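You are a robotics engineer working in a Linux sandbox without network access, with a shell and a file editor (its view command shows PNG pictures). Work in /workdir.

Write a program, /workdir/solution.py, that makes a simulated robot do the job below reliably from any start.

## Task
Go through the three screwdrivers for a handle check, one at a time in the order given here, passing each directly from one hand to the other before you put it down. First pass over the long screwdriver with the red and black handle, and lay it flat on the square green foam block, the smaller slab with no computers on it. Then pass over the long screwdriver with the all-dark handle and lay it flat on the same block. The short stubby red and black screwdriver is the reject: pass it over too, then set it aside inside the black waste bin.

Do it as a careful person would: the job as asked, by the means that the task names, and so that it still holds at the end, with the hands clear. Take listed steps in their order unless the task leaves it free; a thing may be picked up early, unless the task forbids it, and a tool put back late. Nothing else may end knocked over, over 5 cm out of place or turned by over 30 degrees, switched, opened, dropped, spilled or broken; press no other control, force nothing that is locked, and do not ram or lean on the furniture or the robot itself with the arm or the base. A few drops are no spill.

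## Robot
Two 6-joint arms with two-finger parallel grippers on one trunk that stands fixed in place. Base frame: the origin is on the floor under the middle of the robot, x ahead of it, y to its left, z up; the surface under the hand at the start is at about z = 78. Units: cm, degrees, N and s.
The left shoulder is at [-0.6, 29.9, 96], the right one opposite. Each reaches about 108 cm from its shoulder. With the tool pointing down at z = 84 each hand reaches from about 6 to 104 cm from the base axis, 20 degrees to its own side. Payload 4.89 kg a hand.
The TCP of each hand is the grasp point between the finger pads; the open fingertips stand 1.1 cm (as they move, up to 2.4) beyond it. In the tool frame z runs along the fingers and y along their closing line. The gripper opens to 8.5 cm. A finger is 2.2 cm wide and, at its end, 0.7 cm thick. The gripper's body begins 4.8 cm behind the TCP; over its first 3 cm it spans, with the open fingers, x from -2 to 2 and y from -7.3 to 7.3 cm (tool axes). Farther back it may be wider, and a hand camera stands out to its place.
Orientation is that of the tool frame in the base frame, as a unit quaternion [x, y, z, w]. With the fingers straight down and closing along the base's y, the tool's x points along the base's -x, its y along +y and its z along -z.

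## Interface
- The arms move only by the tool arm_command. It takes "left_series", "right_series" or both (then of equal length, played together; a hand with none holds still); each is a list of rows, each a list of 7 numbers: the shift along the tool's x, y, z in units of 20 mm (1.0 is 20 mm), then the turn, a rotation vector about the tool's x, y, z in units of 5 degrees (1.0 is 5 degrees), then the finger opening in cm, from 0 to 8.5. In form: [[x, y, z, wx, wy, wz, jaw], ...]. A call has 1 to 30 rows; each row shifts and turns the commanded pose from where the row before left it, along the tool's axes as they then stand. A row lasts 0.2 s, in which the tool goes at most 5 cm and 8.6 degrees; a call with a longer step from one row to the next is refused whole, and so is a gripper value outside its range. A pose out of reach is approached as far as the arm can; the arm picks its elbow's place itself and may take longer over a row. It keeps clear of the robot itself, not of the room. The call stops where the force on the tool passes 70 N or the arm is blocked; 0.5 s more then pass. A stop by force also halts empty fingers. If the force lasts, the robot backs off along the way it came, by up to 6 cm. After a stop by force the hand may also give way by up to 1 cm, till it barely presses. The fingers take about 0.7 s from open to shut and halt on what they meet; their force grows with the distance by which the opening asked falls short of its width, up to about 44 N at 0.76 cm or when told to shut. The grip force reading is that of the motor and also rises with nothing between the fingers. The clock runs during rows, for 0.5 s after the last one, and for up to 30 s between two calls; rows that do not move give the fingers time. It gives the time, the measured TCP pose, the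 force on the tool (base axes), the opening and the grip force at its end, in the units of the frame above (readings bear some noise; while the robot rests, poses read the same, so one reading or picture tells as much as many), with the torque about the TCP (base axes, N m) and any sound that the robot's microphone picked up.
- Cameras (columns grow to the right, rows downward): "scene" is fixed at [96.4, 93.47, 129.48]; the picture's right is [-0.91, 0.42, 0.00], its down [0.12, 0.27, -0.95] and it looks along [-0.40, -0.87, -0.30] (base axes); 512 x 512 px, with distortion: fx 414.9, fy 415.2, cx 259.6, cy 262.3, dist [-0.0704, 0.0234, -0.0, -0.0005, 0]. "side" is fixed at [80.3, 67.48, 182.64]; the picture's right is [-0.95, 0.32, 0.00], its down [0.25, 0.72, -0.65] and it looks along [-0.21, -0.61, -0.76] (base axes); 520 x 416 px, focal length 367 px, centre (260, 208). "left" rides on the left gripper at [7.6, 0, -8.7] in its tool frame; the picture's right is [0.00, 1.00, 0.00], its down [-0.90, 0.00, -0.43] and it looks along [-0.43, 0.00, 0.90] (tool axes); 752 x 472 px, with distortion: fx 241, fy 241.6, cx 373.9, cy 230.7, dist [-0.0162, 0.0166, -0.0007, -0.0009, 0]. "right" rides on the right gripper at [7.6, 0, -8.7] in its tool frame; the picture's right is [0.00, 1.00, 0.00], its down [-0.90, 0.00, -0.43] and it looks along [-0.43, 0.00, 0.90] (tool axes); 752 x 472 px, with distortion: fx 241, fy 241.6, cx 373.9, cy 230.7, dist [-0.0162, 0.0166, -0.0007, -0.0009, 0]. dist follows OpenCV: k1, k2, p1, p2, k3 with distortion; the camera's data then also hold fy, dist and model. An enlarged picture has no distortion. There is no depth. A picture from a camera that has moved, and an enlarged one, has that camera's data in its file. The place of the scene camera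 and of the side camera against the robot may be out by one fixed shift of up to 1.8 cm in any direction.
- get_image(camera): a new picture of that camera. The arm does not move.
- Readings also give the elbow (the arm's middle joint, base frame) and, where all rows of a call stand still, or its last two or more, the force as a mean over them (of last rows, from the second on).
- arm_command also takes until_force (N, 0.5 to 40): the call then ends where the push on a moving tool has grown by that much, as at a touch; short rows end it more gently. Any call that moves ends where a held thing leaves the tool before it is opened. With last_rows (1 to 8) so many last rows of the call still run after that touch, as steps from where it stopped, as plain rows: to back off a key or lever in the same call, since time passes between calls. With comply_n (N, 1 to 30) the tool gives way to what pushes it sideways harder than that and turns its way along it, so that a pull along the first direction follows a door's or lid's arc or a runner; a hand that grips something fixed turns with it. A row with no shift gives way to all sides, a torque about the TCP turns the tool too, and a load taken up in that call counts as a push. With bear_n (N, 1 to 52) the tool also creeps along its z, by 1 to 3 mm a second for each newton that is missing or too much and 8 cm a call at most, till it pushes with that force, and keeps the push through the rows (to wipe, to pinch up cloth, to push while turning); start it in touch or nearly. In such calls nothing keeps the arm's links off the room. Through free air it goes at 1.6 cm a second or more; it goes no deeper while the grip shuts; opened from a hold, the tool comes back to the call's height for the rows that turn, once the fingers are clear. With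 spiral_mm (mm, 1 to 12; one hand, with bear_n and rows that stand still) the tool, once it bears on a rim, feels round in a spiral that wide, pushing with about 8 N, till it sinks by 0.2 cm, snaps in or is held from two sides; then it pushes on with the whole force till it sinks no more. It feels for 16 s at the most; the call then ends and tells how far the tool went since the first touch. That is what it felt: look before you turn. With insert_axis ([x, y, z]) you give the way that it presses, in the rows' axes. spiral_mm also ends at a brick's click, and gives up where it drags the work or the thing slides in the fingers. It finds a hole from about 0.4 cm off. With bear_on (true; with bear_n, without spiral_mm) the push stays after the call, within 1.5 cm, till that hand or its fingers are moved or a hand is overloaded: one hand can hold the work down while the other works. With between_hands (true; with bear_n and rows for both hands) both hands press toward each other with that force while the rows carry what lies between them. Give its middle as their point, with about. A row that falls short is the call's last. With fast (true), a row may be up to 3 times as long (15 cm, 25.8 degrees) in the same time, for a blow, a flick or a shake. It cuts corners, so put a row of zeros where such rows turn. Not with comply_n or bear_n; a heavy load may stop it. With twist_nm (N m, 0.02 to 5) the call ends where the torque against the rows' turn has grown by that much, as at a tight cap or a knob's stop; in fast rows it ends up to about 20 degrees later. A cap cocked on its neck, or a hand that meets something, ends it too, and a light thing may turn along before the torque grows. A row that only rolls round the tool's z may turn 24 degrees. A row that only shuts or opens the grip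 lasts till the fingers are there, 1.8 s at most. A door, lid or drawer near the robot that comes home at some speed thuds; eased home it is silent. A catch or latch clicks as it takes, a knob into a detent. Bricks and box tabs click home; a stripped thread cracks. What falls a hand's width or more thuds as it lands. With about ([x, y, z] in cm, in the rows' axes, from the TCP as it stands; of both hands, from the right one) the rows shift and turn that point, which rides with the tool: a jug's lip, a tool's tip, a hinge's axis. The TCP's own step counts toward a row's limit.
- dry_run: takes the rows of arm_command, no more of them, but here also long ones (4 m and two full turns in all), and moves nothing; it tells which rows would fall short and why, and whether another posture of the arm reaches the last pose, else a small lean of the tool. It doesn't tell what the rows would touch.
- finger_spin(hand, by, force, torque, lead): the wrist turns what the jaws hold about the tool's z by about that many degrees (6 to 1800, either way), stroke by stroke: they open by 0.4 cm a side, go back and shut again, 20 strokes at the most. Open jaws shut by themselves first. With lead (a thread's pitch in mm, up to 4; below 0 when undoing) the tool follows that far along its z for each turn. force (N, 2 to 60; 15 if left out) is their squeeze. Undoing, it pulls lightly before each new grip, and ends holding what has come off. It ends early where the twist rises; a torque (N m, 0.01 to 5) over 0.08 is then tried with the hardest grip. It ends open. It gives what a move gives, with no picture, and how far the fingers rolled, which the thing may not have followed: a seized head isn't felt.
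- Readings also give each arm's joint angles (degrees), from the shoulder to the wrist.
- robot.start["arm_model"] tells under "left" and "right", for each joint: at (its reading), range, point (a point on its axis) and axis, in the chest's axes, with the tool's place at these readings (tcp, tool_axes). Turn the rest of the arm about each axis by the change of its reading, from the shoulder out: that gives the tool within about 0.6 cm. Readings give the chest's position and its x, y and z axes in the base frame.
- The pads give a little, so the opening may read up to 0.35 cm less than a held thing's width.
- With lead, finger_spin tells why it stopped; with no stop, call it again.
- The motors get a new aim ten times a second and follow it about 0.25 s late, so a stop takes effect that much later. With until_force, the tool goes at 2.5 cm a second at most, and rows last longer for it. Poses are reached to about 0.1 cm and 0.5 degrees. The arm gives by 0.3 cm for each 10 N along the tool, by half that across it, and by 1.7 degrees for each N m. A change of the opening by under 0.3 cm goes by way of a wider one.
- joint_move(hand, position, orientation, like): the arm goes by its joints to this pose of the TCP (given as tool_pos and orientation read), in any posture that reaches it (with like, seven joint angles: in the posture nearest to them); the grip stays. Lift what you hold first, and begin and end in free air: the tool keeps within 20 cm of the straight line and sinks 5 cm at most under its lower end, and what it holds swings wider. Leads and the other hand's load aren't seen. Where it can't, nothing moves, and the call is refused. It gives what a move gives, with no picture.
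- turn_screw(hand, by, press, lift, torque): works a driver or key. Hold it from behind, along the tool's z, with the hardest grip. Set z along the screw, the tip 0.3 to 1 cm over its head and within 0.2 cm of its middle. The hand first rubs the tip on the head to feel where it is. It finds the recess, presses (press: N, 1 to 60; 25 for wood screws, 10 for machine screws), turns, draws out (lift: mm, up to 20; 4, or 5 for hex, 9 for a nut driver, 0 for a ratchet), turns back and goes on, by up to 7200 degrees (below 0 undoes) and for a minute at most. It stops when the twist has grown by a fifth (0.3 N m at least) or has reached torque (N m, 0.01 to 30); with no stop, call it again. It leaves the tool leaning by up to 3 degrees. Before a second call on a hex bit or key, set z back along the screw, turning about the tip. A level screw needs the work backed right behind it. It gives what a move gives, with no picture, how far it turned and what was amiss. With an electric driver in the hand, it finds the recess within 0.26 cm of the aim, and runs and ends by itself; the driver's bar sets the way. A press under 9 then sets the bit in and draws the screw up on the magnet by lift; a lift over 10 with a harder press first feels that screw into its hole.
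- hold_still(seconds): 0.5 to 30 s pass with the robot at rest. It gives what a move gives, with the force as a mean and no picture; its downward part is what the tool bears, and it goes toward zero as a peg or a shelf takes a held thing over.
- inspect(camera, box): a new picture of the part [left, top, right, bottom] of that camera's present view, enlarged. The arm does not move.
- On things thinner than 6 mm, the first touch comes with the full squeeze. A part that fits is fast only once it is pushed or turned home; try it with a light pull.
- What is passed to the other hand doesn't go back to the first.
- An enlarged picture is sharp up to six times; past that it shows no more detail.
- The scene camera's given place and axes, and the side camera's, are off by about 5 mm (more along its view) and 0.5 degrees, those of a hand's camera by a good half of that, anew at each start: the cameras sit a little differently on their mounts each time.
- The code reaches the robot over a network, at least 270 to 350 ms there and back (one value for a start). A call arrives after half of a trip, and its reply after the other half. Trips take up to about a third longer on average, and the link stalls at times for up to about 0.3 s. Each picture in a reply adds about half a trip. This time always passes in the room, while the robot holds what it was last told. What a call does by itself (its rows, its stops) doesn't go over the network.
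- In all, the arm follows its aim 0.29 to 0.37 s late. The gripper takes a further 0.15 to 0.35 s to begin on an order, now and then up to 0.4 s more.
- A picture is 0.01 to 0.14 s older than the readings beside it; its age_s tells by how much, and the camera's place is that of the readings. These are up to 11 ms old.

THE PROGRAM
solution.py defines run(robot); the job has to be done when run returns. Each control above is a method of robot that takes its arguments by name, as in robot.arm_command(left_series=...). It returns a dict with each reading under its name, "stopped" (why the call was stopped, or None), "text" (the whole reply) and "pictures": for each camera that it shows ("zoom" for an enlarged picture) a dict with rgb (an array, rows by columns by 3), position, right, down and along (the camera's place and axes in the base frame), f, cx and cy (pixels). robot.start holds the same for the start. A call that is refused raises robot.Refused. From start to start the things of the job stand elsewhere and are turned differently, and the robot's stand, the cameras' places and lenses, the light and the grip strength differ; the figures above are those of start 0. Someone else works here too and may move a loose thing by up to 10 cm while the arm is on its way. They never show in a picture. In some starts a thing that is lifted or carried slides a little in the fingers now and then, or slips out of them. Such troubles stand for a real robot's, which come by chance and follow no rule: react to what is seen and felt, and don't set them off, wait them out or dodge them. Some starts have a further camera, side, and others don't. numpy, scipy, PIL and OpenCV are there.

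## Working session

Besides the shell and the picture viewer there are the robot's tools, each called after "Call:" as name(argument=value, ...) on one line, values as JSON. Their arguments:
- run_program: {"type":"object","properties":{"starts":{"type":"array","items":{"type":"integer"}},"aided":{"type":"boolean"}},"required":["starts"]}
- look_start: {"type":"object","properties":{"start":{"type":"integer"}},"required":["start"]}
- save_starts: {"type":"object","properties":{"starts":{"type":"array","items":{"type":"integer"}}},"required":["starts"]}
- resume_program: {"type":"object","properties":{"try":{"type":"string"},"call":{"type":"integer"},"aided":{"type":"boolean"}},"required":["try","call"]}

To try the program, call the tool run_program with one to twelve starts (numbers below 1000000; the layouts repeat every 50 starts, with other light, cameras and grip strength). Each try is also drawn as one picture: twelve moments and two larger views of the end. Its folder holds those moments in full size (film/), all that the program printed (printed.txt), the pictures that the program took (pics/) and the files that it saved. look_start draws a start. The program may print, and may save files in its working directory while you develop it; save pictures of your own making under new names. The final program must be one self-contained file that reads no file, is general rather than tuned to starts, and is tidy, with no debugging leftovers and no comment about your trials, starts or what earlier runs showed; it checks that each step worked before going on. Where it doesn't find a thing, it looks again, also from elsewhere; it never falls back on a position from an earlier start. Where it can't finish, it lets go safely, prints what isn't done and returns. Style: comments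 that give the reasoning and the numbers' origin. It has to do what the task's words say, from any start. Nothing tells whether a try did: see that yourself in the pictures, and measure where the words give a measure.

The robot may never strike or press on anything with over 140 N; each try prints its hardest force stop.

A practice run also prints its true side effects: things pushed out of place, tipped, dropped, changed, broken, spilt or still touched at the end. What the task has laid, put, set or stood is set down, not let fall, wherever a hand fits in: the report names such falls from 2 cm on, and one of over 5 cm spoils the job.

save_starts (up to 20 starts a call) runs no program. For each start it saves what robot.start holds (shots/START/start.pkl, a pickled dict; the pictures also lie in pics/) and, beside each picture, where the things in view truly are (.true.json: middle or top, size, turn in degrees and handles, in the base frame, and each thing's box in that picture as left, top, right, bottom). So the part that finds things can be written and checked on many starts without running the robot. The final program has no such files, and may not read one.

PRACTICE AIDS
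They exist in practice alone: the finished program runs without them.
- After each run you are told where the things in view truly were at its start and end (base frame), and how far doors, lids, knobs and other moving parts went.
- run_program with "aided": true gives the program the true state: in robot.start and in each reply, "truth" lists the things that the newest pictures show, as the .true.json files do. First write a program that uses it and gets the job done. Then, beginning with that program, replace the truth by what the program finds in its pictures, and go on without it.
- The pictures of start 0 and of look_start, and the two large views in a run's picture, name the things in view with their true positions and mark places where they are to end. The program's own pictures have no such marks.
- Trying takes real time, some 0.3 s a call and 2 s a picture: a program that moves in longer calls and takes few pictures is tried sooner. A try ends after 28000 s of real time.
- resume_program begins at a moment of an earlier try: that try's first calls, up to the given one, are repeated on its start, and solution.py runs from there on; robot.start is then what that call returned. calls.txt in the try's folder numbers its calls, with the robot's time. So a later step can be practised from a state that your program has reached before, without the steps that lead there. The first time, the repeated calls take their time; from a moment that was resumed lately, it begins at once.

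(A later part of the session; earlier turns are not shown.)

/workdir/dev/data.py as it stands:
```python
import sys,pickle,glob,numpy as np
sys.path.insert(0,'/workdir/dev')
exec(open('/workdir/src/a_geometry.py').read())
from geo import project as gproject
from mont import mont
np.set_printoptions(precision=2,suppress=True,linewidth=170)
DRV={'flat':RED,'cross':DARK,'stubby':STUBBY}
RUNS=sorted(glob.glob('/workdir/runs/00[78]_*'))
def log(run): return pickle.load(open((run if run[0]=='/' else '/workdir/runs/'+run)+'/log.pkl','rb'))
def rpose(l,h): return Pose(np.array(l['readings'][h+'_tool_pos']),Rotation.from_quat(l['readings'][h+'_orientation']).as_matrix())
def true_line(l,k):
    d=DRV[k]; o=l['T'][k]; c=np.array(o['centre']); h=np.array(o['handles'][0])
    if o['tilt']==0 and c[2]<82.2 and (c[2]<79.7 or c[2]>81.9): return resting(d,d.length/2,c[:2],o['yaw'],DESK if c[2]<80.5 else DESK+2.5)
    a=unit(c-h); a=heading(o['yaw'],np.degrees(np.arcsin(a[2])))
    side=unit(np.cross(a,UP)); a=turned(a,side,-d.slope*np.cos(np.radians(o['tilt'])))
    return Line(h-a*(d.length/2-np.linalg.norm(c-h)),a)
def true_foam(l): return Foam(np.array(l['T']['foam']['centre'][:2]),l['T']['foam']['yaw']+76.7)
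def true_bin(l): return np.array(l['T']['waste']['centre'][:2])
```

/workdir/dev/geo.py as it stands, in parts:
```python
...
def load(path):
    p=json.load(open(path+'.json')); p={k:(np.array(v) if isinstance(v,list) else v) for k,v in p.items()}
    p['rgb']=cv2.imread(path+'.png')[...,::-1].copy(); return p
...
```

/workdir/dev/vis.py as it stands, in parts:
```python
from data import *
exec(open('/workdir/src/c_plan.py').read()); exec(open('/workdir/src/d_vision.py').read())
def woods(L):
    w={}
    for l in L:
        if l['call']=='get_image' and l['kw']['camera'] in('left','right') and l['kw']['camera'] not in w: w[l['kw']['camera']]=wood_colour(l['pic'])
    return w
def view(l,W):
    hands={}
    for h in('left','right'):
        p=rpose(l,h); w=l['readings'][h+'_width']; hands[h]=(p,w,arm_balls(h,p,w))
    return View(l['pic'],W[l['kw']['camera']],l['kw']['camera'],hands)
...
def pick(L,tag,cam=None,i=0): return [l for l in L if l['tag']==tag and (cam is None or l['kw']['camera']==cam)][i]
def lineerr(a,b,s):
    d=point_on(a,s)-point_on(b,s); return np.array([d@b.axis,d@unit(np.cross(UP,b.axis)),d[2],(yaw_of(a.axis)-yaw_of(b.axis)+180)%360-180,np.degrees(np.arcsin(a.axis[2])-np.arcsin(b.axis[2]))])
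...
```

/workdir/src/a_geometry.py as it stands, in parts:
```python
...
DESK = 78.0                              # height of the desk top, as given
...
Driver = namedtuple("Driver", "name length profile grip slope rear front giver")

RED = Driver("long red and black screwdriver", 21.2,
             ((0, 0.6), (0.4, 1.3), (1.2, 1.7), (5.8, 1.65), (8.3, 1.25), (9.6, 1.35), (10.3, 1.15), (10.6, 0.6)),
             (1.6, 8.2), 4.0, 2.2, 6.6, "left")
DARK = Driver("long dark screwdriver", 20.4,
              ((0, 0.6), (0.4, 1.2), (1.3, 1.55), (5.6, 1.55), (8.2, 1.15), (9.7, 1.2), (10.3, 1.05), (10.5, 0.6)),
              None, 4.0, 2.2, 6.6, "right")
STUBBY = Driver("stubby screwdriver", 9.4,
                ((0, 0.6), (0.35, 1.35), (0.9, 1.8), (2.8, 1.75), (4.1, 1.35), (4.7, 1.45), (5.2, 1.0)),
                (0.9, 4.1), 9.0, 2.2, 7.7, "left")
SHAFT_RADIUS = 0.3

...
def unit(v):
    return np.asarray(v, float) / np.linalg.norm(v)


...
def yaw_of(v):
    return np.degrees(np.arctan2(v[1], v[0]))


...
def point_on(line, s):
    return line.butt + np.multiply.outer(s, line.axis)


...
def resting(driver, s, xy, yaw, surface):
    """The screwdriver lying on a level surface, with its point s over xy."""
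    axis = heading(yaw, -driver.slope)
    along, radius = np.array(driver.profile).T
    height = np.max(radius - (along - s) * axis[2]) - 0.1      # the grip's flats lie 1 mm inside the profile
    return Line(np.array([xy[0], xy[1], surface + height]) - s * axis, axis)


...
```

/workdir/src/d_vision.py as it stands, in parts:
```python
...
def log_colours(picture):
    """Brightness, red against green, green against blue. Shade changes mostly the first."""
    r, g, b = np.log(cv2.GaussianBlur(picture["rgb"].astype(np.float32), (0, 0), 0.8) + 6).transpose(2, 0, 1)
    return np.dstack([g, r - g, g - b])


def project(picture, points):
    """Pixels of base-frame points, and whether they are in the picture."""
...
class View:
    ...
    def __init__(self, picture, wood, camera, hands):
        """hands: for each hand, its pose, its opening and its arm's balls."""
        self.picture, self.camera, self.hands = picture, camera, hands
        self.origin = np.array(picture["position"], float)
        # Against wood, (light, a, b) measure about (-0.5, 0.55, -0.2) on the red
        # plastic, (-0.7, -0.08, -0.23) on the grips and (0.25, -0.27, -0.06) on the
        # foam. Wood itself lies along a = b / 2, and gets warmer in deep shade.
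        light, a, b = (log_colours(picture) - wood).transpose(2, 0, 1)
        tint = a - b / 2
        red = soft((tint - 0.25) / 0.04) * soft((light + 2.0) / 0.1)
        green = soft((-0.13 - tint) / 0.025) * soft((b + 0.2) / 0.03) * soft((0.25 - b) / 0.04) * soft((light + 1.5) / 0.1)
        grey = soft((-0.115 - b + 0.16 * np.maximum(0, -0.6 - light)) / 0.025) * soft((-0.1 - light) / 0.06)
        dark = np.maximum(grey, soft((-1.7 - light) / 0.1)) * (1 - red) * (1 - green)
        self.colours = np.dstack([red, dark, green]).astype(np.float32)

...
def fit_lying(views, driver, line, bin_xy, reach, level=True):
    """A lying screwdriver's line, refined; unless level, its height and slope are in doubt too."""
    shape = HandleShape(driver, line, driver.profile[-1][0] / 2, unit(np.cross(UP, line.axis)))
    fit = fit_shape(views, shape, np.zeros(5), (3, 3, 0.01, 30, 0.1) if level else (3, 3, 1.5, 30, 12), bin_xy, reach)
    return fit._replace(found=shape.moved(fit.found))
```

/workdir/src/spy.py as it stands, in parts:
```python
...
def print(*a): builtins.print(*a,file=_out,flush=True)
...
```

```bash
cd /workdir; python3 - <<'EOF'
a=open('src/a_geometry.py').read()
i=a.index('RED = Driver('); j=a.index('SHAFT_RADIUS')
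a=a[:i]+'''RED = Driver("long red and black screwdriver", 21.2,
             ((0, 0.8), (0.5, 1.55), (1.2, 1.7), (5.8, 1.63), (8.3, 1.25), (9.7, 1.38), (10.4, 1.35), (10.7, 0.8)),
             (1.7, 8.05), 4.0, 2.2, 6.6, "left")
DARK = Driver("long dark screwdriver", 20.4,
              ((0, 0.7), (0.5, 1.35), (1.2, 1.6), (5.6, 1.62), (8.2, 1.22), (9.7, 1.3), (10.5, 0.85)),
              None, 4.0, 2.2, 6.6, "right")
STUBBY = Driver("stubby screwdriver", 9.4,
                ((0, 0.9), (0.4, 1.7), (0.9, 1.76), (2.8, 1.72), (4.1, 1.35), (5.0, 1.55), (5.35, 1.15)),
                (0.95, 3.95), 9.0, 2.2, 8.3, "left")
'''+a[j:]
open('src/a_geometry.py','w').write(a)
v=open('src/d_vision.py').read()
v=v.replace('''        light, a, b = (log_colours(picture) - wood).transpose(2, 0, 1)
''','''        self.tones = (log_colours(picture) - wood).astype(np.float32)
        light, a, b = self.tones.transpose(2, 0, 1)
''')
v+='''

def shaft_shows(view, driver, line):
    """How clearly a thin line runs where the shaft would: steel mirrors the wood, but has a glint and dark edges."""
    s = np.linspace(driver.profile[-1][0] + 0.6, driver.length - 0.6, 24)
    across = unit(np.cross(line.axis, point_on(line, s[12]) - view.origin))
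    points = point_on(line, s)[:, None] + np.multiply.outer(np.arange(-1.4, 1.45, 0.1), across)
    pixels, seen = project(view.picture, points)
    tones = cv2.remap(view.tones, pixels.astype(np.float32), None, cv2.INTER_LINEAR) * [1, 3, 3]
    # Each point against the nearer in colour of those 5 mm to either side, so that a plain edge doesn't count.
    odd = np.minimum(*(np.linalg.norm(tones[:, 5:-5] - side, axis=2) for side in (tones[:, :-10], tones[:, 10:])))
    odd = cv2.dilate(odd * seen[:, 5:-5], np.ones((1, 5)))
    return np.max(np.mean(np.minimum(odd, 0.6), axis=0))
'''
open('src/d_vision.py','w').write(v)
EOF
cd dev; cat > t_zoom.py <<'EOF'
from vis import *
for run in RUNS[int(sys.argv[1])::2]:
    L=log(run); W=woods(L); out=run[-7:]
    for k,d in DRV.items():
        l=pick(L,'zoom '+k); v=view(l,W); tl=true_line(l,k); end=d.profile[-1][0]
        fits=[fit_lying([v],d,resting(d,end/2,point_on(tl,end/2)[:2]+[.5,-.5],yaw_of(tl.axis)+turn+5,DESK),true_bin(l),1.5) for turn in(0,180)]
        out+=f' | {k[0]} {lineerr(fits[0].found,tl,3)[[0,1,3]].round(1)} m{fits[0].match:.2f}/{fits[1].match:.2f} sh{shaft_shows(v,d,fits[0].found):.2f}/{shaft_shows(v,d,fits[1].found):.2f}'
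    print(out)
EOF
(python3 t_zoom.py 0 > /tmp/a.txt & python3 t_zoom.py 1 > /tmp/b.txt; wait); cat /tmp/a.txt /tmp/b.txt | sed 's/\[[^]]*\]//g'
cat > t_hover.py <<'EOF'
from vis import *
import time
rng=np.random.default_rng(0); E={}
for run in RUNS[int(sys.argv[1])::2]:
    L=log(run); W=woods(L)
    for k,d in DRV.items():
        for tag in('hover','close'):
            l=pick(L,tag+' '+k,i=-1); v=view(l,W); tl=true_line(l,k); end=d.profile[-1][0]; t=time.time()
            f=fit_lying([v],d,resting(d,end/2,point_on(tl,end/2)[:2]+rng.normal(size=2)*0.7,yaw_of(tl.axis)+rng.normal()*4,DESK),true_bin(l),1.5)
            E.setdefault((k,tag),[]).append([*lineerr(f.found,tl,3)[[0,1,3]],f.match,f.seen,time.time()-t])
pickle.dump(E,open('/tmp/e%s.pkl'%sys.argv[1],'wb'))
EOF
cat > summ.py <<'EOF'
import pickle,numpy as np
np.set_printoptions(precision=2,suppress=True,linewidth=200)
A,B=[pickle.load(open('/tmp/e%d.pkl'%i,'rb')) for i in(0,1)]
for k in A:
    e=np.array(A[k]+B.get(k,[])); print(*k,'mean',e.mean(0),'min',e.min(0),'max',e.max(0))
EOF
(python3 t_hover.py 0 & python3 t_hover.py 1; wait); python3 summ.py
```

```text
_start0 | f  m0.85/0.72 sh0.60/0.11 | c  m0.89/0.82 sh0.60/0.06 | s  m0.86/0.77 sh0.42/0.11
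_start2 | f  m0.86/0.72 sh0.60/0.06 | c  m0.86/0.81 sh0.60/0.08 | s  m0.85/0.74 sh0.60/0.12
_start4 | f  m0.87/0.72 sh0.60/0.13 | c  m0.86/0.79 sh0.60/0.16 | s  m0.80/0.68 sh0.60/0.17
start10 | f  m0.90/0.73 sh0.60/0.11 | c  m0.92/0.83 sh0.60/0.22 | s  m0.84/0.75 sh0.60/0.15
start12 | f  m0.87/0.72 sh0.44/0.04 | c  m0.90/0.79 sh0.44/0.08 | s  m0.88/0.70 sh0.60/0.07
start14 | f  m0.89/0.71 sh0.60/0.11 | c  m0.91/0.81 sh0.43/0.17 | s  m0.83/0.67 sh0.60/0.07
start23 | f  m0.86/0.74 sh0.45/0.00 | c  m0.88/0.81 sh0.60/0.14 | s  m0.84/0.77 sh0.60/0.19
_start6 | f  m0.87/0.72 sh0.60/0.14 | c  m0.82/0.80 sh0.60/0.12 | s  m0.85/0.77 sh0.43/0.09
_start8 | f  m0.90/0.72 sh0.60/0.10 | c  m0.90/0.80 sh0.58/0.02 | s  m0.85/0.76 sh0.60/0.13
_start1 | f  m0.89/0.74 sh0.60/0.29 | c  m0.91/0.81 sh0.60/0.15 | s  m0.83/0.68 sh0.54/0.07
_start3 | f  m0.87/0.72 sh0.60/0.15 | c  m0.83/0.76 sh0.60/0.07 | s  m0.76/0.68 sh0.60/0.12
_start5 | f  m0.87/0.73 sh0.60/0.07 | c  m0.89/0.80 sh0.60/0.10 | s  m0.81/0.73 sh0.60/0.08
start11 | f  m0.84/0.78 sh0.60/0.00 | c  m0.90/0.83 sh0.60/0.23 | s  m0.79/0.74 sh0.52/0.10
start13 | f  m0.87/0.71 sh0.38/0.00 | c  m0.90/0.81 sh0.42/0.16 | s  m0.81/0.74 sh0.59/0.07
start15 | f  m0.89/0.72 sh0.60/0.24 | c  m0.88/0.81 sh0.55/0.05 | s  m0.80/0.75 sh0.60/0.08
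start33 | f  m0.89/0.73 sh0.60/0.13 | c  m0.92/0.81 sh0.36/0.14 | s  m0.85/0.76 sh0.60/0.07
_start7 | f  m0.84/0.68 sh0.60/0.10 | c  m0.87/0.80 sh0.60/0.11 | s  m0.77/0.71 sh0.60/0.38
_start9 | f  m0.86/0.70 sh0.60/0.19 | c  m0.88/0.81 sh0.60/0.11 | s  m0.83/0.74 sh0.41/0.20
flat hover mean [-0.39  0.03 -0.24  0.86 26.67  0.26] min [-0.93 -0.34 -1.44  0.81 25.09  0.19] max [ 0.08  0.3   0.51  0.9  31.08  0.33]
flat close mean [-0.32  0.04 -0.23  0.81 19.25  0.26] min [-0.96 -0.31 -1.51  0.7  15.96  0.18] max [ 0.44  0.25  0.68  0.89 30.82  0.35]
cross hover mean [-0.24  0.04 -0.21  0.84 25.07  0.27] min [-0.82 -0.28 -1.95  0.67 21.18  0.18] max [ 0.45  0.32  2.05  0.91 28.53  0.58]
cross close mean [-0.53 -0.02  1.07  0.78 16.93  0.28] min [-1.75 -0.32 -0.57  0.64  8.19  0.17] max [ 0.67  0.25  5.05  0.88 26.7   0.54]
stubby hover mean [-0.03  0.03 -0.97  0.84 16.37  0.19] min [-0.69 -0.24 -2.7   0.77 15.92  0.13] max [ 0.35  0.25  0.13  0.88 16.6   0.25]
stubby close mean [-0.04  0.01 -1.05  0.83 15.8   0.19] min [-0.53 -0.23 -2.51  0.75 14.66  0.15] max [ 0.33  0.22  0.65  0.87 16.1   0.3 ]
```

```bash
cd /workdir && ls . src dev runs && cat src/a_geometry.py
```

```text
.:
__pycache__
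dev
pics
runs
shots
solution.py
src
start0

dev:
data.py
geo.py
m.png
m2.png
mf.py
mont.py
show.py
summ.py
t_cls.py
t_col.py
t_hover.py
t_kin.py
t_plan.py
t_prof.py
t_route.py
t_survey.py
t_trace.py
t_zoom.py
truth.py
vis.py

runs:
003_start0
004_start0
005_start0
006_start0
006_start3
007_start0
007_start1
007_start2
007_start3
007_start4
007_start5
008_start10
008_start11
008_start12
008_start13
008_start14
008_start15
008_start23
008_start33
008_start6
008_start7
008_start8
008_start9

src:
a_geometry.py
aided_job.py
c_plan.py
d_hands.py
d_vision.py
exp1.py
old_c_plan.txt
spy.py
import functools
import itertools
from collections import namedtuple

import cv2
import numpy as np
from scipy.optimize import least_squares
from scipy.spatial.transform import Rotation, Slerp

UP = np.array([0.0, 0.0, 1.0])
OTHER = {"left": "right", "right": "left"}
SIDE = {"left": 1.0, "right": -1.0}      # sign of y on that hand's side

# ---------------------------------------------------------------------------
# The things of the job. Lengths are in cm, angles in degrees throughout.
# ---------------------------------------------------------------------------

DESK = 78.0                              # height of the desk top, as given
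FOAM_SIZE = (17.5, 14.7, 2.5)            # measured in rectified pictures
BIN_FOOT, BIN_RIM, BIN_HEIGHT = 9.6, 12.0, 27.0   # outer radii and height, likewise

# A screwdriver is a solid of revolution; s runs along its axis from the butt.
#   profile: (s, radius) of the handle
#   grip:    the dark stretch of s between a red butt and a red collar, if it has them
#   slope:   how far the tip hangs when it lies on a level surface
#   rear, front: the s at which the two hands hold it in the pass
Driver = namedtuple("Driver", "name length profile grip slope rear front giver")

RED = Driver("long red and black screwdriver", 21.2,
             ((0, 0.8), (0.5, 1.55), (1.2, 1.7), (5.8, 1.63), (8.3, 1.25), (9.7, 1.38), (10.4, 1.35), (10.7, 0.8)),
             (1.7, 8.05), 4.0, 2.2, 6.6, "left")
DARK = Driver("long dark screwdriver", 20.4,
              ((0, 0.7), (0.5, 1.35), (1.2, 1.6), (5.6, 1.62), (8.2, 1.22), (9.7, 1.3), (10.5, 0.85)),
              None, 4.0, 2.2, 6.6, "right")
STUBBY = Driver("stubby screwdriver", 9.4,
                ((0, 0.9), (0.4, 1.7), (0.9, 1.76), (2.8, 1.72), (4.1, 1.35), (5.0, 1.55), (5.35, 1.15)),
                (0.95, 3.95), 9.0, 2.2, 8.3, "left")
SHAFT_RADIUS = 0.3

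Pose = namedtuple("Pose", "p R")         # TCP, and the tool's axes as columns
Line = namedtuple("Line", "butt axis")   # a screwdriver, in the base frame or (a hold) in the tool's
Foam = namedtuple("Foam", "xy yaw")      # the block's middle, and the heading of its longer side
# How a hand takes a screwdriver: at s, leaning towards the tip by lean (below 0:
# towards the butt), with its camera on the tip's side (1) or the butt's (-1).
Grip = namedtuple("Grip", "s lean camera")


def unit(v):
    return np.asarray(v, float) / np.linalg.norm(v)


def turned(v, axis, angle):
    """v turned about the unit vector axis (Rodrigues' formula)."""
    c, s = np.cos(np.radians(angle)), np.sin(np.radians(angle))
    return v * c + np.cross(axis, v) * s + axis * (axis @ v) * (1 - c)


def heading(yaw, rise=0.0):
    yaw, rise = np.radians(yaw), np.radians(rise)
    return np.array([np.cos(yaw) * np.cos(rise), np.sin(yaw) * np.cos(rise), np.sin(rise)])


def yaw_of(v):
    return np.degrees(np.arctan2(v[1], v[0]))


def angle_between(a, b):
    return np.degrees(np.arccos(np.clip(a @ b, -1, 1)))


def point_on(line, s):
    return line.butt + np.multiply.outer(s, line.axis)


def radius_at(driver, s):
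    return np.interp(s, *zip(*driver.profile), right=SHAFT_RADIUS)


def resting(driver, s, xy, yaw, surface):
    """The screwdriver lying on a level surface, with its point s over xy."""
    axis = heading(yaw, -driver.slope)
    along, radius = np.array(driver.profile).T
    height = np.max(radius - (along - s) * axis[2]) - 0.1      # the grip's flats lie 1 mm inside the profile
    return Line(np.array([xy[0], xy[1], surface + height]) - s * axis, axis)


def hold_of(grip, depth):
    """The screwdriver in the tool frame, with the point grip.s lying depth beyond the TCP."""
    axis = np.array([grip.camera * np.cos(np.radians(grip.lean)), 0.0, -np.sin(np.radians(grip.lean))])
    return Line(np.array([0.0, 0.0, depth]) - grip.s * axis, axis)


def in_base(pose, hold):
    return Line(pose.p + pose.R @ hold.butt, pose.R @ hold.axis)


def in_tool(pose, line):
    return Line(pose.R.T @ (line.butt - pose.p), pose.R.T @ line.axis)


def tool_pose(hold, line, roll):
    """The tool pose that brings a hold onto a line: from above, rolled about the line by roll."""
    y = turned(unit(np.cross(line.axis, UP)), line.axis, roll) * np.sign(hold.axis[0])
    closing = np.array([0.0, 1.0, 0.0])
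    R = np.c_[line.axis, y, np.cross(line.axis, y)] @ np.array([hold.axis, closing, np.cross(hold.axis, closing)])
    return Pose(line.butt - R @ hold.butt, R)


def backed(pose, by):
    return Pose(pose.p - by * pose.R[:, 2], pose.R)


def raised(pose, by):
    return Pose(pose.p + by * UP, pose.R)


# ---------------------------------------------------------------------------
# The arms: posture and bulk. The controller doesn't keep the links off the
# room, and the wrist is level with the bin's rim when the fingers are at the
# desk, so every pose and path is checked against this model first.
# ---------------------------------------------------------------------------

# From robot.start["arm_model"], for the left arm; the right is its mirror image.
SHOULDER = np.array([6.0, 42.0, 96.0])
UPPER_ARM, FOREARM, WRIST_ASIDE, WRIST_AHEAD, TOOL_LENGTH = 42.5, 39.2, 13.4, 10.0, 24.2
LINK_RADIUS = 4.2                        # measured 3.8 to 4.0 in a picture from the other hand

Posture = namedtuple("Posture", "elbow wrist1 wrist2 wrist3 slack spin")


def posture(hand, pose):
    """Where the joints stand for a tool pose, elbow up, or None if that is out of reach.

    slack is the reach in hand (cm); spin is the last joint's angle.
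    """
    mirror = np.array([1.0, SIDE[hand], 1.0])
    x, z = pose.R[:, 0] * mirror, pose.R[:, 2] * mirror
    wrist3 = pose.p * mirror - TOOL_LENGTH * z
    out = wrist3 - SHOULDER
    span = np.hypot(out[0], out[1])
    if span < 25:                        # folded up against its own shoulder
        return None
    ahead = heading(yaw_of(out) + np.degrees(np.arcsin(WRIST_ASIDE / span)))
    aside = np.cross(UP, ahead)
    if abs(z @ aside) > 0.9:             # within 25 degrees of the wrist's singular line
        return None
    bend = unit(np.cross(z, aside))
    wrist2 = wrist3 - WRIST_AHEAD * bend
    wrist1 = wrist2 + WRIST_ASIDE * aside
    reach = np.linalg.norm(wrist1 - SHOULDER)
    slack = UPPER_ARM + FOREARM - reach
    if slack < 0.8 or reach < 20:
        return None
    lift = np.degrees(np.arccos((UPPER_ARM ** 2 + reach ** 2 - FOREARM ** 2) / (2 * UPPER_ARM * reach)))
    elbow = SHOULDER + UPPER_ARM * turned((wrist1 - SHOULDER) / reach, aside, -lift)
    spin = np.degrees(np.arctan2(np.cross(bend, x) @ z, -bend @ x))
    return Posture(elbow * mirror, wrist1 * mirror, wrist2 * mirror, wrist3 * mirror, slack, spin)


def fingertip(opening):
    """How far the tips stand beyond the TCP: 2.4 shut, 1.1 open, on the arc of a 5.7 cm link."""
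    return 2.42 - 5.7 + np.sqrt(5.7 ** 2 - (opening / 2 - 0.57) ** 2)


def lowest_fingertip(pose, opening):
    """Height of the lowest corner of the fingers, which are 2.2 wide and 0.7 thick."""
    x, y, z = pose.R[2]
    return pose.p[2] + z * fingertip(opening) - 1.1 * abs(x) - (opening / 2 + 0.7) * abs(y)


def hand_balls(opening):
    """The hand as balls (x, y, z, radius) in the tool frame; the first four are the finger pads."""
    half = opening / 2
    balls = [(0, k * (half + 0.4), fingertip(opening) - back, 1.2) for k in (-1, 1) for back in (1.0, 2.8)]
    balls += [(0, k * (half + 1.6), -3.6, 2.1) for k in (-1, 1)]           # finger links
    balls += [(0, k * 5.0, -7.2, 2.3) for k in (-1, 1)]                    # knuckles
    balls += [(8.3, 0, -9.8, 2.2), (5.3, 0, -11.5, 1.2), (-3.8, 0, -10, 2.8)]   # camera, its stalk, plug
    balls += [(0, 0, -8, 3.3)] + [(0, 0, z, LINK_RADIUS) for z in np.arange(-12.5, -28, -2.5)]
    return np.array(balls, float)


def arm_balls(hand, pose, opening):
    """Hand, wrist and forearm as balls in the base frame, or None if the pose is out of reach."""
    joints = posture(hand, pose)
    if joints is None or abs(joints.spin) > 170:       # the last joint ends at 175
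        return None
    balls = hand_balls(opening)
    balls[:, :3] = pose.p + balls[:, :3] @ pose.R.T
    # The housings stand about 2 cm out past their joints.
    links = [np.linspace(joints.wrist3, joints.wrist2 + 0.15 * (joints.wrist2 - joints.wrist3), 6),
             np.linspace(joints.wrist2, joints.wrist1 + 0.15 * (joints.wrist1 - joints.wrist2), 7),
             np.linspace(joints.wrist1, joints.elbow, 12)]
    centres = np.vstack(links)
    return np.vstack([balls, np.c_[centres, np.full(len(centres), LINK_RADIUS)]])


def driver_balls(driver, line):
    s = np.arange(1.0, driver.length + 0.5, 1.5)
    return np.c_[point_on(line, s), radius_at(driver, s)]


def gap_between(a, b):
    return np.min(np.linalg.norm(a[:, None, :3] - b[None, :, :3], axis=2) - a[:, None, 3] - b[None, :, 3])


def gap_to_bin(balls, centre):
    """Least distance to the bin's wall, from inside or outside; the wall counts as 0.8 thick."""
    foot, wall = np.array([BIN_FOOT - 0.2, DESK]), np.array([BIN_RIM - BIN_FOOT - 0.2, BIN_HEIGHT])
    section = np.c_[np.linalg.norm(balls[:, :2] - centre, axis=1), balls[:, 2]] - foot
    nearest = np.outer(np.clip(section @ wall / (wall @ wall), 0, 1), wall)
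    return np.min(np.linalg.norm(section - nearest, axis=1) - balls[:, 3]) - 0.4
```

```bash
cd /workdir && cat src/c_plan.py src/d_hands.py
```

```text
# ---------------------------------------------------------------------------
# Planning: of many candidate poses, take the cheapest that is in reach and clear.
# ---------------------------------------------------------------------------

OPEN = 8.5
PLAY = 0.9            # room on each side between an opened finger and the handle
AMPLE = 4.0           # a gap this wide needs no more care
LEAST_GAP = 0.8       # with the padding in the balls, this covers the error in the bin's place
CLUTTER = 3.0         # chargers and plugs near the screwdrivers are about this tall
TALLEST = 6.5         # a screwdriver on the block, or the power strip on the big slab
HOVER = 13.0          # from here the camera sees a whole screwdriver
OVER_FOAM = 7.0
STAND_OFF = 9.0       # the taking hand waits this far back
LEANS = (12, 20, 28, 36, 44)
TWIST = 110.0         # the stubby is too short for two hands in line: they meet at this angle round it
BY_THE_SHAFT = Grip(STUBBY.front, 55.0, -1)     # held so, the stubby hangs well below the fingers

Grasp = namedtuple("Grasp", "pose hold")
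Pass = namedtuple("Pass", "giver taker")


def wide_for(driver, s):
    """The opening that goes round the screwdriver at s with some play."""
    return 2 * np.max(radius_at(driver, s + np.array([-1.1, 0, 1.1]))) + 2 * PLAY


def held_at(hold):
    """The s that lies between the pads."""
    return (np.array([0, 0, 1.0]) - hold.butt) @ hold.axis


def stations(hand):
    """Poses out of the other arm's way: one that overlooks the desk, and one further aside."""
    def station(x, y, z, turn):
        down = heading(turn * SIDE[hand], -80)
        back = unit(np.cross(down, np.cross(down, heading(turn * SIDE[hand]))))
        return Pose(np.array([x, y * SIDE[hand], z]), np.c_[back, np.cross(down, back), down])
    return station(54.0, 22.0, 122.0, 0), station(46.0, 44.0, 120.0, -25)


def way_between(hand, start, goal):
    """Poses 1 cm or 2 degrees apart on the straight way, or None if the arm can't follow it.

    The hand swings about the vertical, so that what it holds stays level, and
    the way round that doesn't take the last joint past its end.
    """
    change = Rotation.from_matrix(goal.R @ start.R.T)
    _, _, z, w = change.as_quat()
    least = (2 * np.degrees(np.arctan2(z, w)) + 180) % 360 - 180
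    for swing in (least, least - np.copysign(360, least)):
        tip = (Rotation.from_rotvec(-swing * UP, degrees=True) * change).as_rotvec(degrees=True)
        steps = 1 + int(max(np.linalg.norm(goal.p - start.p), np.linalg.norm(tip) / 2, abs(swing) / 2))
        t = np.linspace(0, 1, steps + 1)[:, None]
        turns = Rotation.from_rotvec(t * swing * UP, degrees=True) * Rotation.from_rotvec(t * tip, degrees=True)
        poses = [Pose(p, R) for p, R in zip(start.p + t * (goal.p - start.p), turns.as_matrix() @ start.R)]
        joints = [posture(hand, pose) for pose in poses[::3] + [goal]]
        if all(joints) and np.max(np.abs(np.diff([j.spin for j in joints]))) < 90:
            return poses
    return None


def gap_at(hand, pose, opening, bin_xy, load=None, other=None):
    """Least gap from the arm and its load (driver, hold) to the bin, the desk's clutter and the other arm."""
    balls = arm_balls(hand, pose, opening)
    if balls is None:
        return -np.inf
    gap = np.min(balls[6:, 2] - balls[6:, 3]) - DESK - CLUTTER + AMPLE / 2
    if load is not None:
        balls = np.vstack([balls, driver_balls(load[0], in_base(pose, load[1]))])
    if bin_xy is not None:
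        gap = min(gap, gap_to_bin(balls, bin_xy))
    if other is not None:
        gap = min(gap, gap_between(balls, other))
    return gap


def cost_of(hand, poses, opening, bin_xy, load=None):
    """What speaks against a run of poses: narrow gaps, a stretched arm, the last joint near its end."""
    gap = np.inf
    for pose in poses:
        gap = min(gap, gap_at(hand, pose, opening, bin_xy, load))
        if gap < LEAST_GAP:
            return np.inf
    joints = [posture(hand, pose) for pose in poses]
    return (max(0, AMPLE - gap) ** 2 + 0.5 * max(0, 3 - min(j.slack for j in joints)) ** 2
            + 0.1 * max(0, max(abs(j.spin) for j in joints) - 150))


def cheapest(options):
    """options: (cost known beforehand, function that gives the further cost and the plan)."""
    best, plan = np.inf, None
    for cost, work_out in sorted(options, key=lambda option: option[0]):
        if cost >= best:
            break
        more, candidate = work_out()
        if cost + more < best:
            best, plan = cost + more, candidate
    return best, plan


def plan_route(hand, start, goal, opening, bin_xy, load, other):
    """Legs from start to goal: straight if that is clear, else by way of higher and nearer points."""
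    def gap(pose):
        lowest = lowest_fingertip(pose, opening)
        if load is not None:
            balls = driver_balls(load[0], in_base(pose, load[1]))
            lowest = min(lowest, np.min(balls[:, 2] - balls[:, 3]))
        return min(gap_at(hand, pose, opening, bin_xy, load, other), lowest - DESK - TALLEST + AMPLE / 2)

    def via(pose, height, pull):
        home = SHOULDER * [1, SIDE[hand], 1] - pose.p
        return Pose(pose.p + pull * heading(yaw_of(home)) + max(0, height - pose.p[2]) * UP, pose.R)

    routes = [[start, goal]]
    for height, pull in itertools.product((100, 108, 116, 124), (0, 12)):
        above_start, above_goal = via(start, height, pull), via(goal, height, pull)
        routes += [[start, above_start, goal], [start, above_goal, goal], [start, above_start, above_goal, goal]]
    wanted = min(AMPLE, gap(start), gap(goal)) - 0.3
    best, widest = None, min(LEAST_GAP, wanted) - 0.1
    for route in routes:
        legs = [way_between(hand, a, b) for a, b in zip(route, route[1:])]
        if any(leg is None for leg in legs):
            continue
        least = min(gap(pose) for leg in legs for pose in leg[::2])
        if least > widest:
            best, widest = legs, least
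        if least >= wanted:
            break
    return best


def grasp_on(driver, line, grip, roll, spare):
    """The grasp of a lying screwdriver, as deep as leaves the fingertips spare above what it lies on."""
    pose = tool_pose(hold_of(grip, 0.0), line, roll)
    surface = point_on(line, grip.s)[2] - point_on(resting(driver, grip.s, (0, 0), 0, 0.0), grip.s)[2]
    openings = (wide_for(driver, grip.s), 2 * radius_at(driver, grip.s))
    short = surface + spare - min(lowest_fingertip(pose, opening) for opening in openings)
    depth = max(0.9, short / -pose.R[2, 2])
    return Grasp(backed(pose, depth), hold_of(grip, depth))


def plan_pick(hand, driver, line, grip, bin_xy):
    """Cost and grasp for one grip: square from above, or rolled about the axis if only that makes room."""
    def work_out(roll):
        grasp = grasp_on(driver, line, grip, roll, 0.25)
        poses = [grasp.pose, backed(grasp.pose, 4.0), raised(backed(grasp.pose, 4.0), HOVER - 4.0)]
        return cost_of(hand, poses, wide_for(driver, grip.s), bin_xy), grasp

    return cheapest([((roll / 3) ** 2, functools.partial(work_out, roll))
                     for roll in (0, -4, 4, -8, 8, -12, 12, -17, 17)])


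def grips_at(driver, s, leans):
    """Grips at s with their costs; the leans are from upright, for a screwdriver that lies on the level."""
    return {Grip(s, lean - driver.slope, camera): (lean / 25) ** 2 for lean in leans for camera in (1, -1)}


def pass_poses(giver, first, second, twist, point, turn):
    """Both hands' poses round a point: they form an upright V, each leaning to its own side.

    twist is the angle between them about the screwdriver; turn swings the V about the vertical.
    """
    line = Line(-held_at(second) * heading(0), heading(0))
    poses = [tool_pose(first, line, 0.0), tool_pose(second, line, twist)]
    z_giver, z_taker = (pose.R[:, 2] for pose in poses)
    down, apart, aside = unit(z_giver + z_taker), unit(z_taker - z_giver), heading(90 * SIDE[giver] + turn)
    R = np.c_[-UP, aside, np.cross(-UP, aside)] @ np.array([down, apart, np.cross(down, apart)])
    return Pass(*(Pose(point + R @ pose.p, R @ pose.R) for pose in poses))


@functools.lru_cache(maxsize=None)
def hands_fit(first, second, twist):
    """Whether two grips leave room between the hands; the plugs and cameras come closest."""
    hands = []
    for pose in pass_poses("left", hold_of(first, 1.3), hold_of(second, 1.3), twist, np.zeros(3), 0):
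        hands.append(hand_balls(5.0)[4:])
        hands[-1][:, :3] = pose.p + hands[-1][:, :3] @ pose.R.T
    return gap_between(*hands) > 2.0


def plan_pass(giver, driver, first, second, near_x, bin_xy):
    """Where to pass: low over the middle of the desk, so that a slip would be a short fall onto it."""
    taker = OTHER[giver]

    def work_out(ahead, y, height, turn, twist):
        poses = pass_poses(giver, first, second, twist, np.array([near_x + ahead, y, DESK + height]), turn)
        load = driver_balls(driver, in_base(poses.giver, first))
        if np.min(load[:, 2] - load[:, 3]) < DESK + TALLEST + 1.5:
            return np.inf, None
        cost = (cost_of(giver, [poses.giver, backed(poses.giver, STAND_OFF)], OPEN, bin_xy, (driver, first))
                + cost_of(taker, [poses.taker, backed(poses.taker, STAND_OFF)], OPEN, bin_xy))
        if np.isfinite(cost) and gap_between(arm_balls(giver, poses.giver, 3.5)[-30:],
                                             arm_balls(taker, poses.taker, 5.5)[-30:]) < 2.0:
            cost = np.inf
        return cost, poses

    twists = (TWIST, -TWIST) if driver is STUBBY else (0,)
    return cheapest([((ahead / 8) ** 2 + ((y - 6) / 10) ** 2 + (height - 11) / 5 + (turn / 30) ** 2,
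                      functools.partial(work_out, ahead, y, height, turn, twist))
                     for ahead in (0, -5, 5) for y in (6, -2, 14, 22) for height in (11, 13, 17, 23, 32)
                     for turn in (0, -15, 15, -30, 30, -45, 45) for twist in twists])[1]


def foam_lines(driver, foam):
    """Places on the block as (cost, line): 3.4 to either side of its middle, best along its long side.

    The screwdrivers are longer than the block; they are shifted 1 cm towards
    the tip so that the handle, which bears the weight, is well on it.
    """
    for turn, across in itertools.product(range(0, 360, 15), (-3.4, 3.4)):
        axis = heading(foam.yaw + turn)
        xy = foam.xy + (axis + across * np.cross(UP, axis))[:2]
        askew = min(turn % 90, -turn % 90)
        cost = 1.5 * np.sin(np.radians(turn)) ** 2 + askew / 10
        yield cost, resting(driver, driver.length / 2, xy, foam.yaw + turn, DESK + FOAM_SIZE[2])


def laying_cost(hand, driver, hold, line, bin_xy):
    pose = tool_pose(hold, line, 0.0)
    poses = [pose, raised(pose, OVER_FOAM), backed(pose, 5.0)]
    return cost_of(hand, poses, wide_for(driver, held_at(hold)), bin_xy, (driver, hold)), pose


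def laid_hold(driver, grip):
    """The hold for a grip with which the fingertips just reach the block as the handle does."""
    return grasp_on(driver, resting(driver, grip.s, (0, 0), 0, 0.0), grip, 0.0, 0.0).hold


def plan_laying(hand, driver, hold, foam, bin_xy, neighbour):
    """Cost and tool pose of the best place on the block.

    neighbour: balls of the screwdriver that lies there already. If there is
    none, the other hand must be able to reach the place that is left.
    """
    def place_left(line):
        across = unit(np.cross(UP, line.axis))[:2]
        middle = point_on(line, driver.length / 2)[:2]
        xy = middle - 2 * across * ((middle - foam.xy) @ across)
        follower = laid_hold(DARK, Grip(DARK.front, 26.0, 1))
        return min(20.0, *(laying_cost(OTHER[DARK.giver], DARK, follower, resting(
            DARK, DARK.length / 2, xy - (turn > 0) * 2 * line.axis[:2], yaw_of(line.axis) + turn,
            DESK + FOAM_SIZE[2]), bin_xy)[0] for turn in (0, 180)))

    def work_out(line):
        cost, pose = laying_cost(hand, driver, hold, line, bin_xy)
        if neighbour is None and np.isfinite(cost):
            cost += place_left(line)
        return cost, pose

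    options = []
    for cost, line in foam_lines(driver, foam):
        if neighbour is not None:
            # The opened fingers need PLAY and their own 0.7 beside the handle.
            room = gap_between(driver_balls(driver, line), neighbour)
            if room < PLAY + 0.7 + 0.3:
                continue
            cost += 2 * max(0, 2.8 - room)
        options.append((cost, functools.partial(work_out, line)))
    return cheapest(options)


def plan_long(giver, driver, line, foam, bin_xy, neighbour):
    """The giver's grasp and the taker's grip for a long screwdriver.

    Its handle has flats, and it is to lie on the same one as before. So both
    hands come from above it, one behind the other and leaning apart, and it is
    never rolled. The giver takes the rear if it can: that leaves the taker
    the rest of the handle, should it slide.
    """
    taker = OTHER[giver]
    rear = grips_at(driver, driver.rear, [-lean for lean in LEANS])
    front = grips_at(driver, driver.front, LEANS)
    pick = functools.lru_cache(None)(lambda grip: plan_pick(giver, driver, line, grip, bin_xy))
    lay = functools.lru_cache(None)(lambda grip: plan_laying(taker, driver, laid_hold(driver, grip), foam, bin_xy,
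                                                             neighbour)[0])

    def work_out(first, second):
        cost, grasp = pick(first)
        return (cost + lay(second) if grasp else np.inf), (grasp, second)

    options = []
    for a, b in itertools.product(rear, front):
        if hands_fit(a, b, 0):
            options += [(rear[a] + front[b], functools.partial(work_out, a, b)),
                        (rear[a] + front[b] + 3, functools.partial(work_out, b, a))]
    return cheapest(options)[1]


def plan_any_pick(hand, driver, line, s, bin_xy):
    """A grasp at s when no other hand needs room beside it."""
    grips = grips_at(driver, s, (0, -10, 10, -20, 20, -30, 30))
    return cheapest([(4 * cost + (grip.camera < 0), functools.partial(plan_pick, hand, driver, line, grip, bin_xy))
                     for grip, cost in grips.items()])[1]


BIN_FLOOR = DESK + 0.4


def plan_binning(hand, driver, hold, bin_xy):
    """Poses from over the rim down to where the stubby meets the bin's floor, or as near as the wrist allows.

    The hand's widest part, from plug to camera, is kept centred in the bin.
    Tilting the fingers back towards the robot lifts the wrist off the rim at
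    the bottom; tilting them outwards gains reach at the top.
    """
    opening = wide_for(driver, held_at(hold))
    out = yaw_of(np.append(bin_xy, 0) - SHOULDER * [1, SIDE[hand], 1])
    over_rim = BIN_HEIGHT + 3.0

    def pose_at(height, tilt, spin):
        z = heading(out + 180, tilt - 90)
        x = turned(unit(np.cross(z, np.cross(z, heading(out)))), z, spin)
        R = np.c_[x, np.cross(z, x), z]
        centred = [2.0, 0.0, np.interp(height, (8, 22), (-10, 0))]
        pose = Pose(np.append(bin_xy, 0.0) - R @ centred, R)
        balls = driver_balls(driver, in_base(pose, hold))
        lowest = min(np.min(balls[:, 2] - balls[:, 3]), lowest_fingertip(pose, opening))
        return raised(pose, BIN_FLOOR + height - lowest)

    def work_out(low_tilt, top_tilt, spin, short):
        poses = [pose_at(height, np.interp(height, (4, over_rim), (low_tilt, top_tilt)), spin)
                 for height in np.linspace(over_rim, short, 9)]
        return cost_of(hand, poses[::-1], opening, bin_xy, (driver, hold)), poses

    return cheapest([(4 * short + (low / 20) ** 2 + (top / 20) ** 2, lambda a=(low, top, spin, short): work_out(*a))
                     for low in (0, 6, 12, 18) for top in (0, -12, -24) for spin in range(-160, 161, 20)
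                     for short in (0, 1, 2, 3, 4, 5)])[1]


# ---------------------------------------------------------------------------
# Moving the hands
# ---------------------------------------------------------------------------

class Trouble(Exception):
    """A step didn't work; the job goes on from what can then be seen."""


class Slipped(Trouble):
    """The screwdriver has left the fingers."""


class Hands:
    """Turns poses into rows for arm_command, and keeps the newest readings and what each hand holds."""

    def __init__(self, robot):
        self.robot = robot
        self.readings = robot.start
        self.jaw = {"left": OPEN, "right": OPEN}
        self.load = {"left": None, "right": None}       # (driver, hold)

    def pose(self, hand):
        return Pose(np.array(self.readings[hand + "_tool_pos"], float),
                    Rotation.from_quat(self.readings[hand + "_orientation"]).as_matrix())

    def width(self, hand):
        return self.readings[hand + "_width"]

    def balls(self, hand):
        """That arm and its load as an obstacle for the other."""
        pose = self.pose(hand)
        balls = arm_balls(hand, pose, self.width(hand))
        if balls is None:
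            balls = hand_balls(self.width(hand))
            balls[:, :3] = pose.p + balls[:, :3] @ pose.R.T
        if self.load[hand] is not None:
            driver, hold = self.load[hand]
            balls = np.vstack([balls, driver_balls(driver, in_base(pose, hold))])
        return balls

    def command(self, hand, rows, **options):
        rows = [[float(v) for v in row] + [float(self.jaw[hand])] for row in rows]
        self.readings = self.robot.arm_command(**{hand + "_series": rows}, **options)
        return self.readings["stopped"]

    def set_jaw(self, hand, opening):
        self.jaw[hand] = min(opening, OPEN)
        self.command(hand, [[0] * 6] * 3)
        return self.width(hand)

    def check_grip(self, hand):
        """Fingers that were told to shut read 0 unless there is something between them."""
        if self.load[hand] is not None and self.width(hand) < 0.15:
            self.load[hand] = None
            raise Slipped("it slipped out of the %s hand" % hand)

    def follow(self, hand, poses, step=3.0, **options):
        """Go along closely spaced poses, step cm a row and easing in and out. Returns why it stopped early, or None."""
        points = np.array([pose.p for pose in poses])
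        turns = Rotation.from_matrix([pose.R for pose in poses])
        # Rows needed between neighbours; a row may turn 8.6 degrees.
        needed = np.maximum(np.linalg.norm(np.diff(points, axis=0), axis=1) / step,
                            np.degrees((turns[:-1].inv() * turns[1:]).magnitude()) / 7.5)
        clock = np.r_[0, np.cumsum(needed + 1e-6)]
        between = Slerp(clock, turns)
        calls = np.linspace(0, clock[-1], 1 + int(np.ceil(clock[-1] / 26)))
        for begin, end in zip(calls, calls[1:]):
            count = int(np.ceil(end - begin)) + 3
            pace = np.minimum(3, np.minimum(np.arange(count, 0, -1), np.arange(1, count + 1)))
            times = np.clip(begin + (end - begin) * np.cumsum(pace) / pace.sum(), 0, clock[-1])
            rows, (p, R) = [], self.pose(hand)
            for t, next_R in zip(times, between(times).as_matrix()):
                next_p = np.array([np.interp(t, clock, points[:, k]) for k in range(3)])
                rows.append([*(R.T @ (next_p - p) / 2), *(Rotation.from_matrix(R.T @ next_R).as_rotvec(degrees=True) / 5)])
                p, R = next_p, next_R
            stopped = self.command(hand, rows, **options)
            if stopped and self.load[hand] is not None:
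                self.command(hand, [[0] * 6] * 3)        # time for emptied fingers to shut
            self.check_grip(hand)
            if stopped:
                return stopped
        return None

    def straight(self, hand, goal, step=2.0, **options):
        return self.follow(hand, [self.pose(hand), goal], step, **options)

    def arrived(self, hand, goal, within=0.6):
        now = self.pose(hand)
        return (np.linalg.norm(now.p - goal.p) < within
                and Rotation.from_matrix(now.R.T @ goal.R).magnitude() < np.radians(3))

    def travel(self, hand, goal, bin_xy):
        """Through free air to a pose, round the bin and the other arm."""
        for _ in range(3):
            if self.arrived(hand, goal, 0.4):
                return
            legs = plan_route(hand, self.pose(hand), goal, max(self.jaw[hand], self.width(hand)), bin_xy,
                              self.load[hand], self.balls(OTHER[hand]))
            if legs is None:
                raise Trouble("no clear way for the %s arm" % hand)
            for leg in legs:
                if self.follow(hand, leg, 3.0 if self.load[hand] else 4.0):
                    break
        if not self.arrived(hand, goal, 1.0):
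            raise Trouble("the %s arm didn't get where it was sent" % hand)
```

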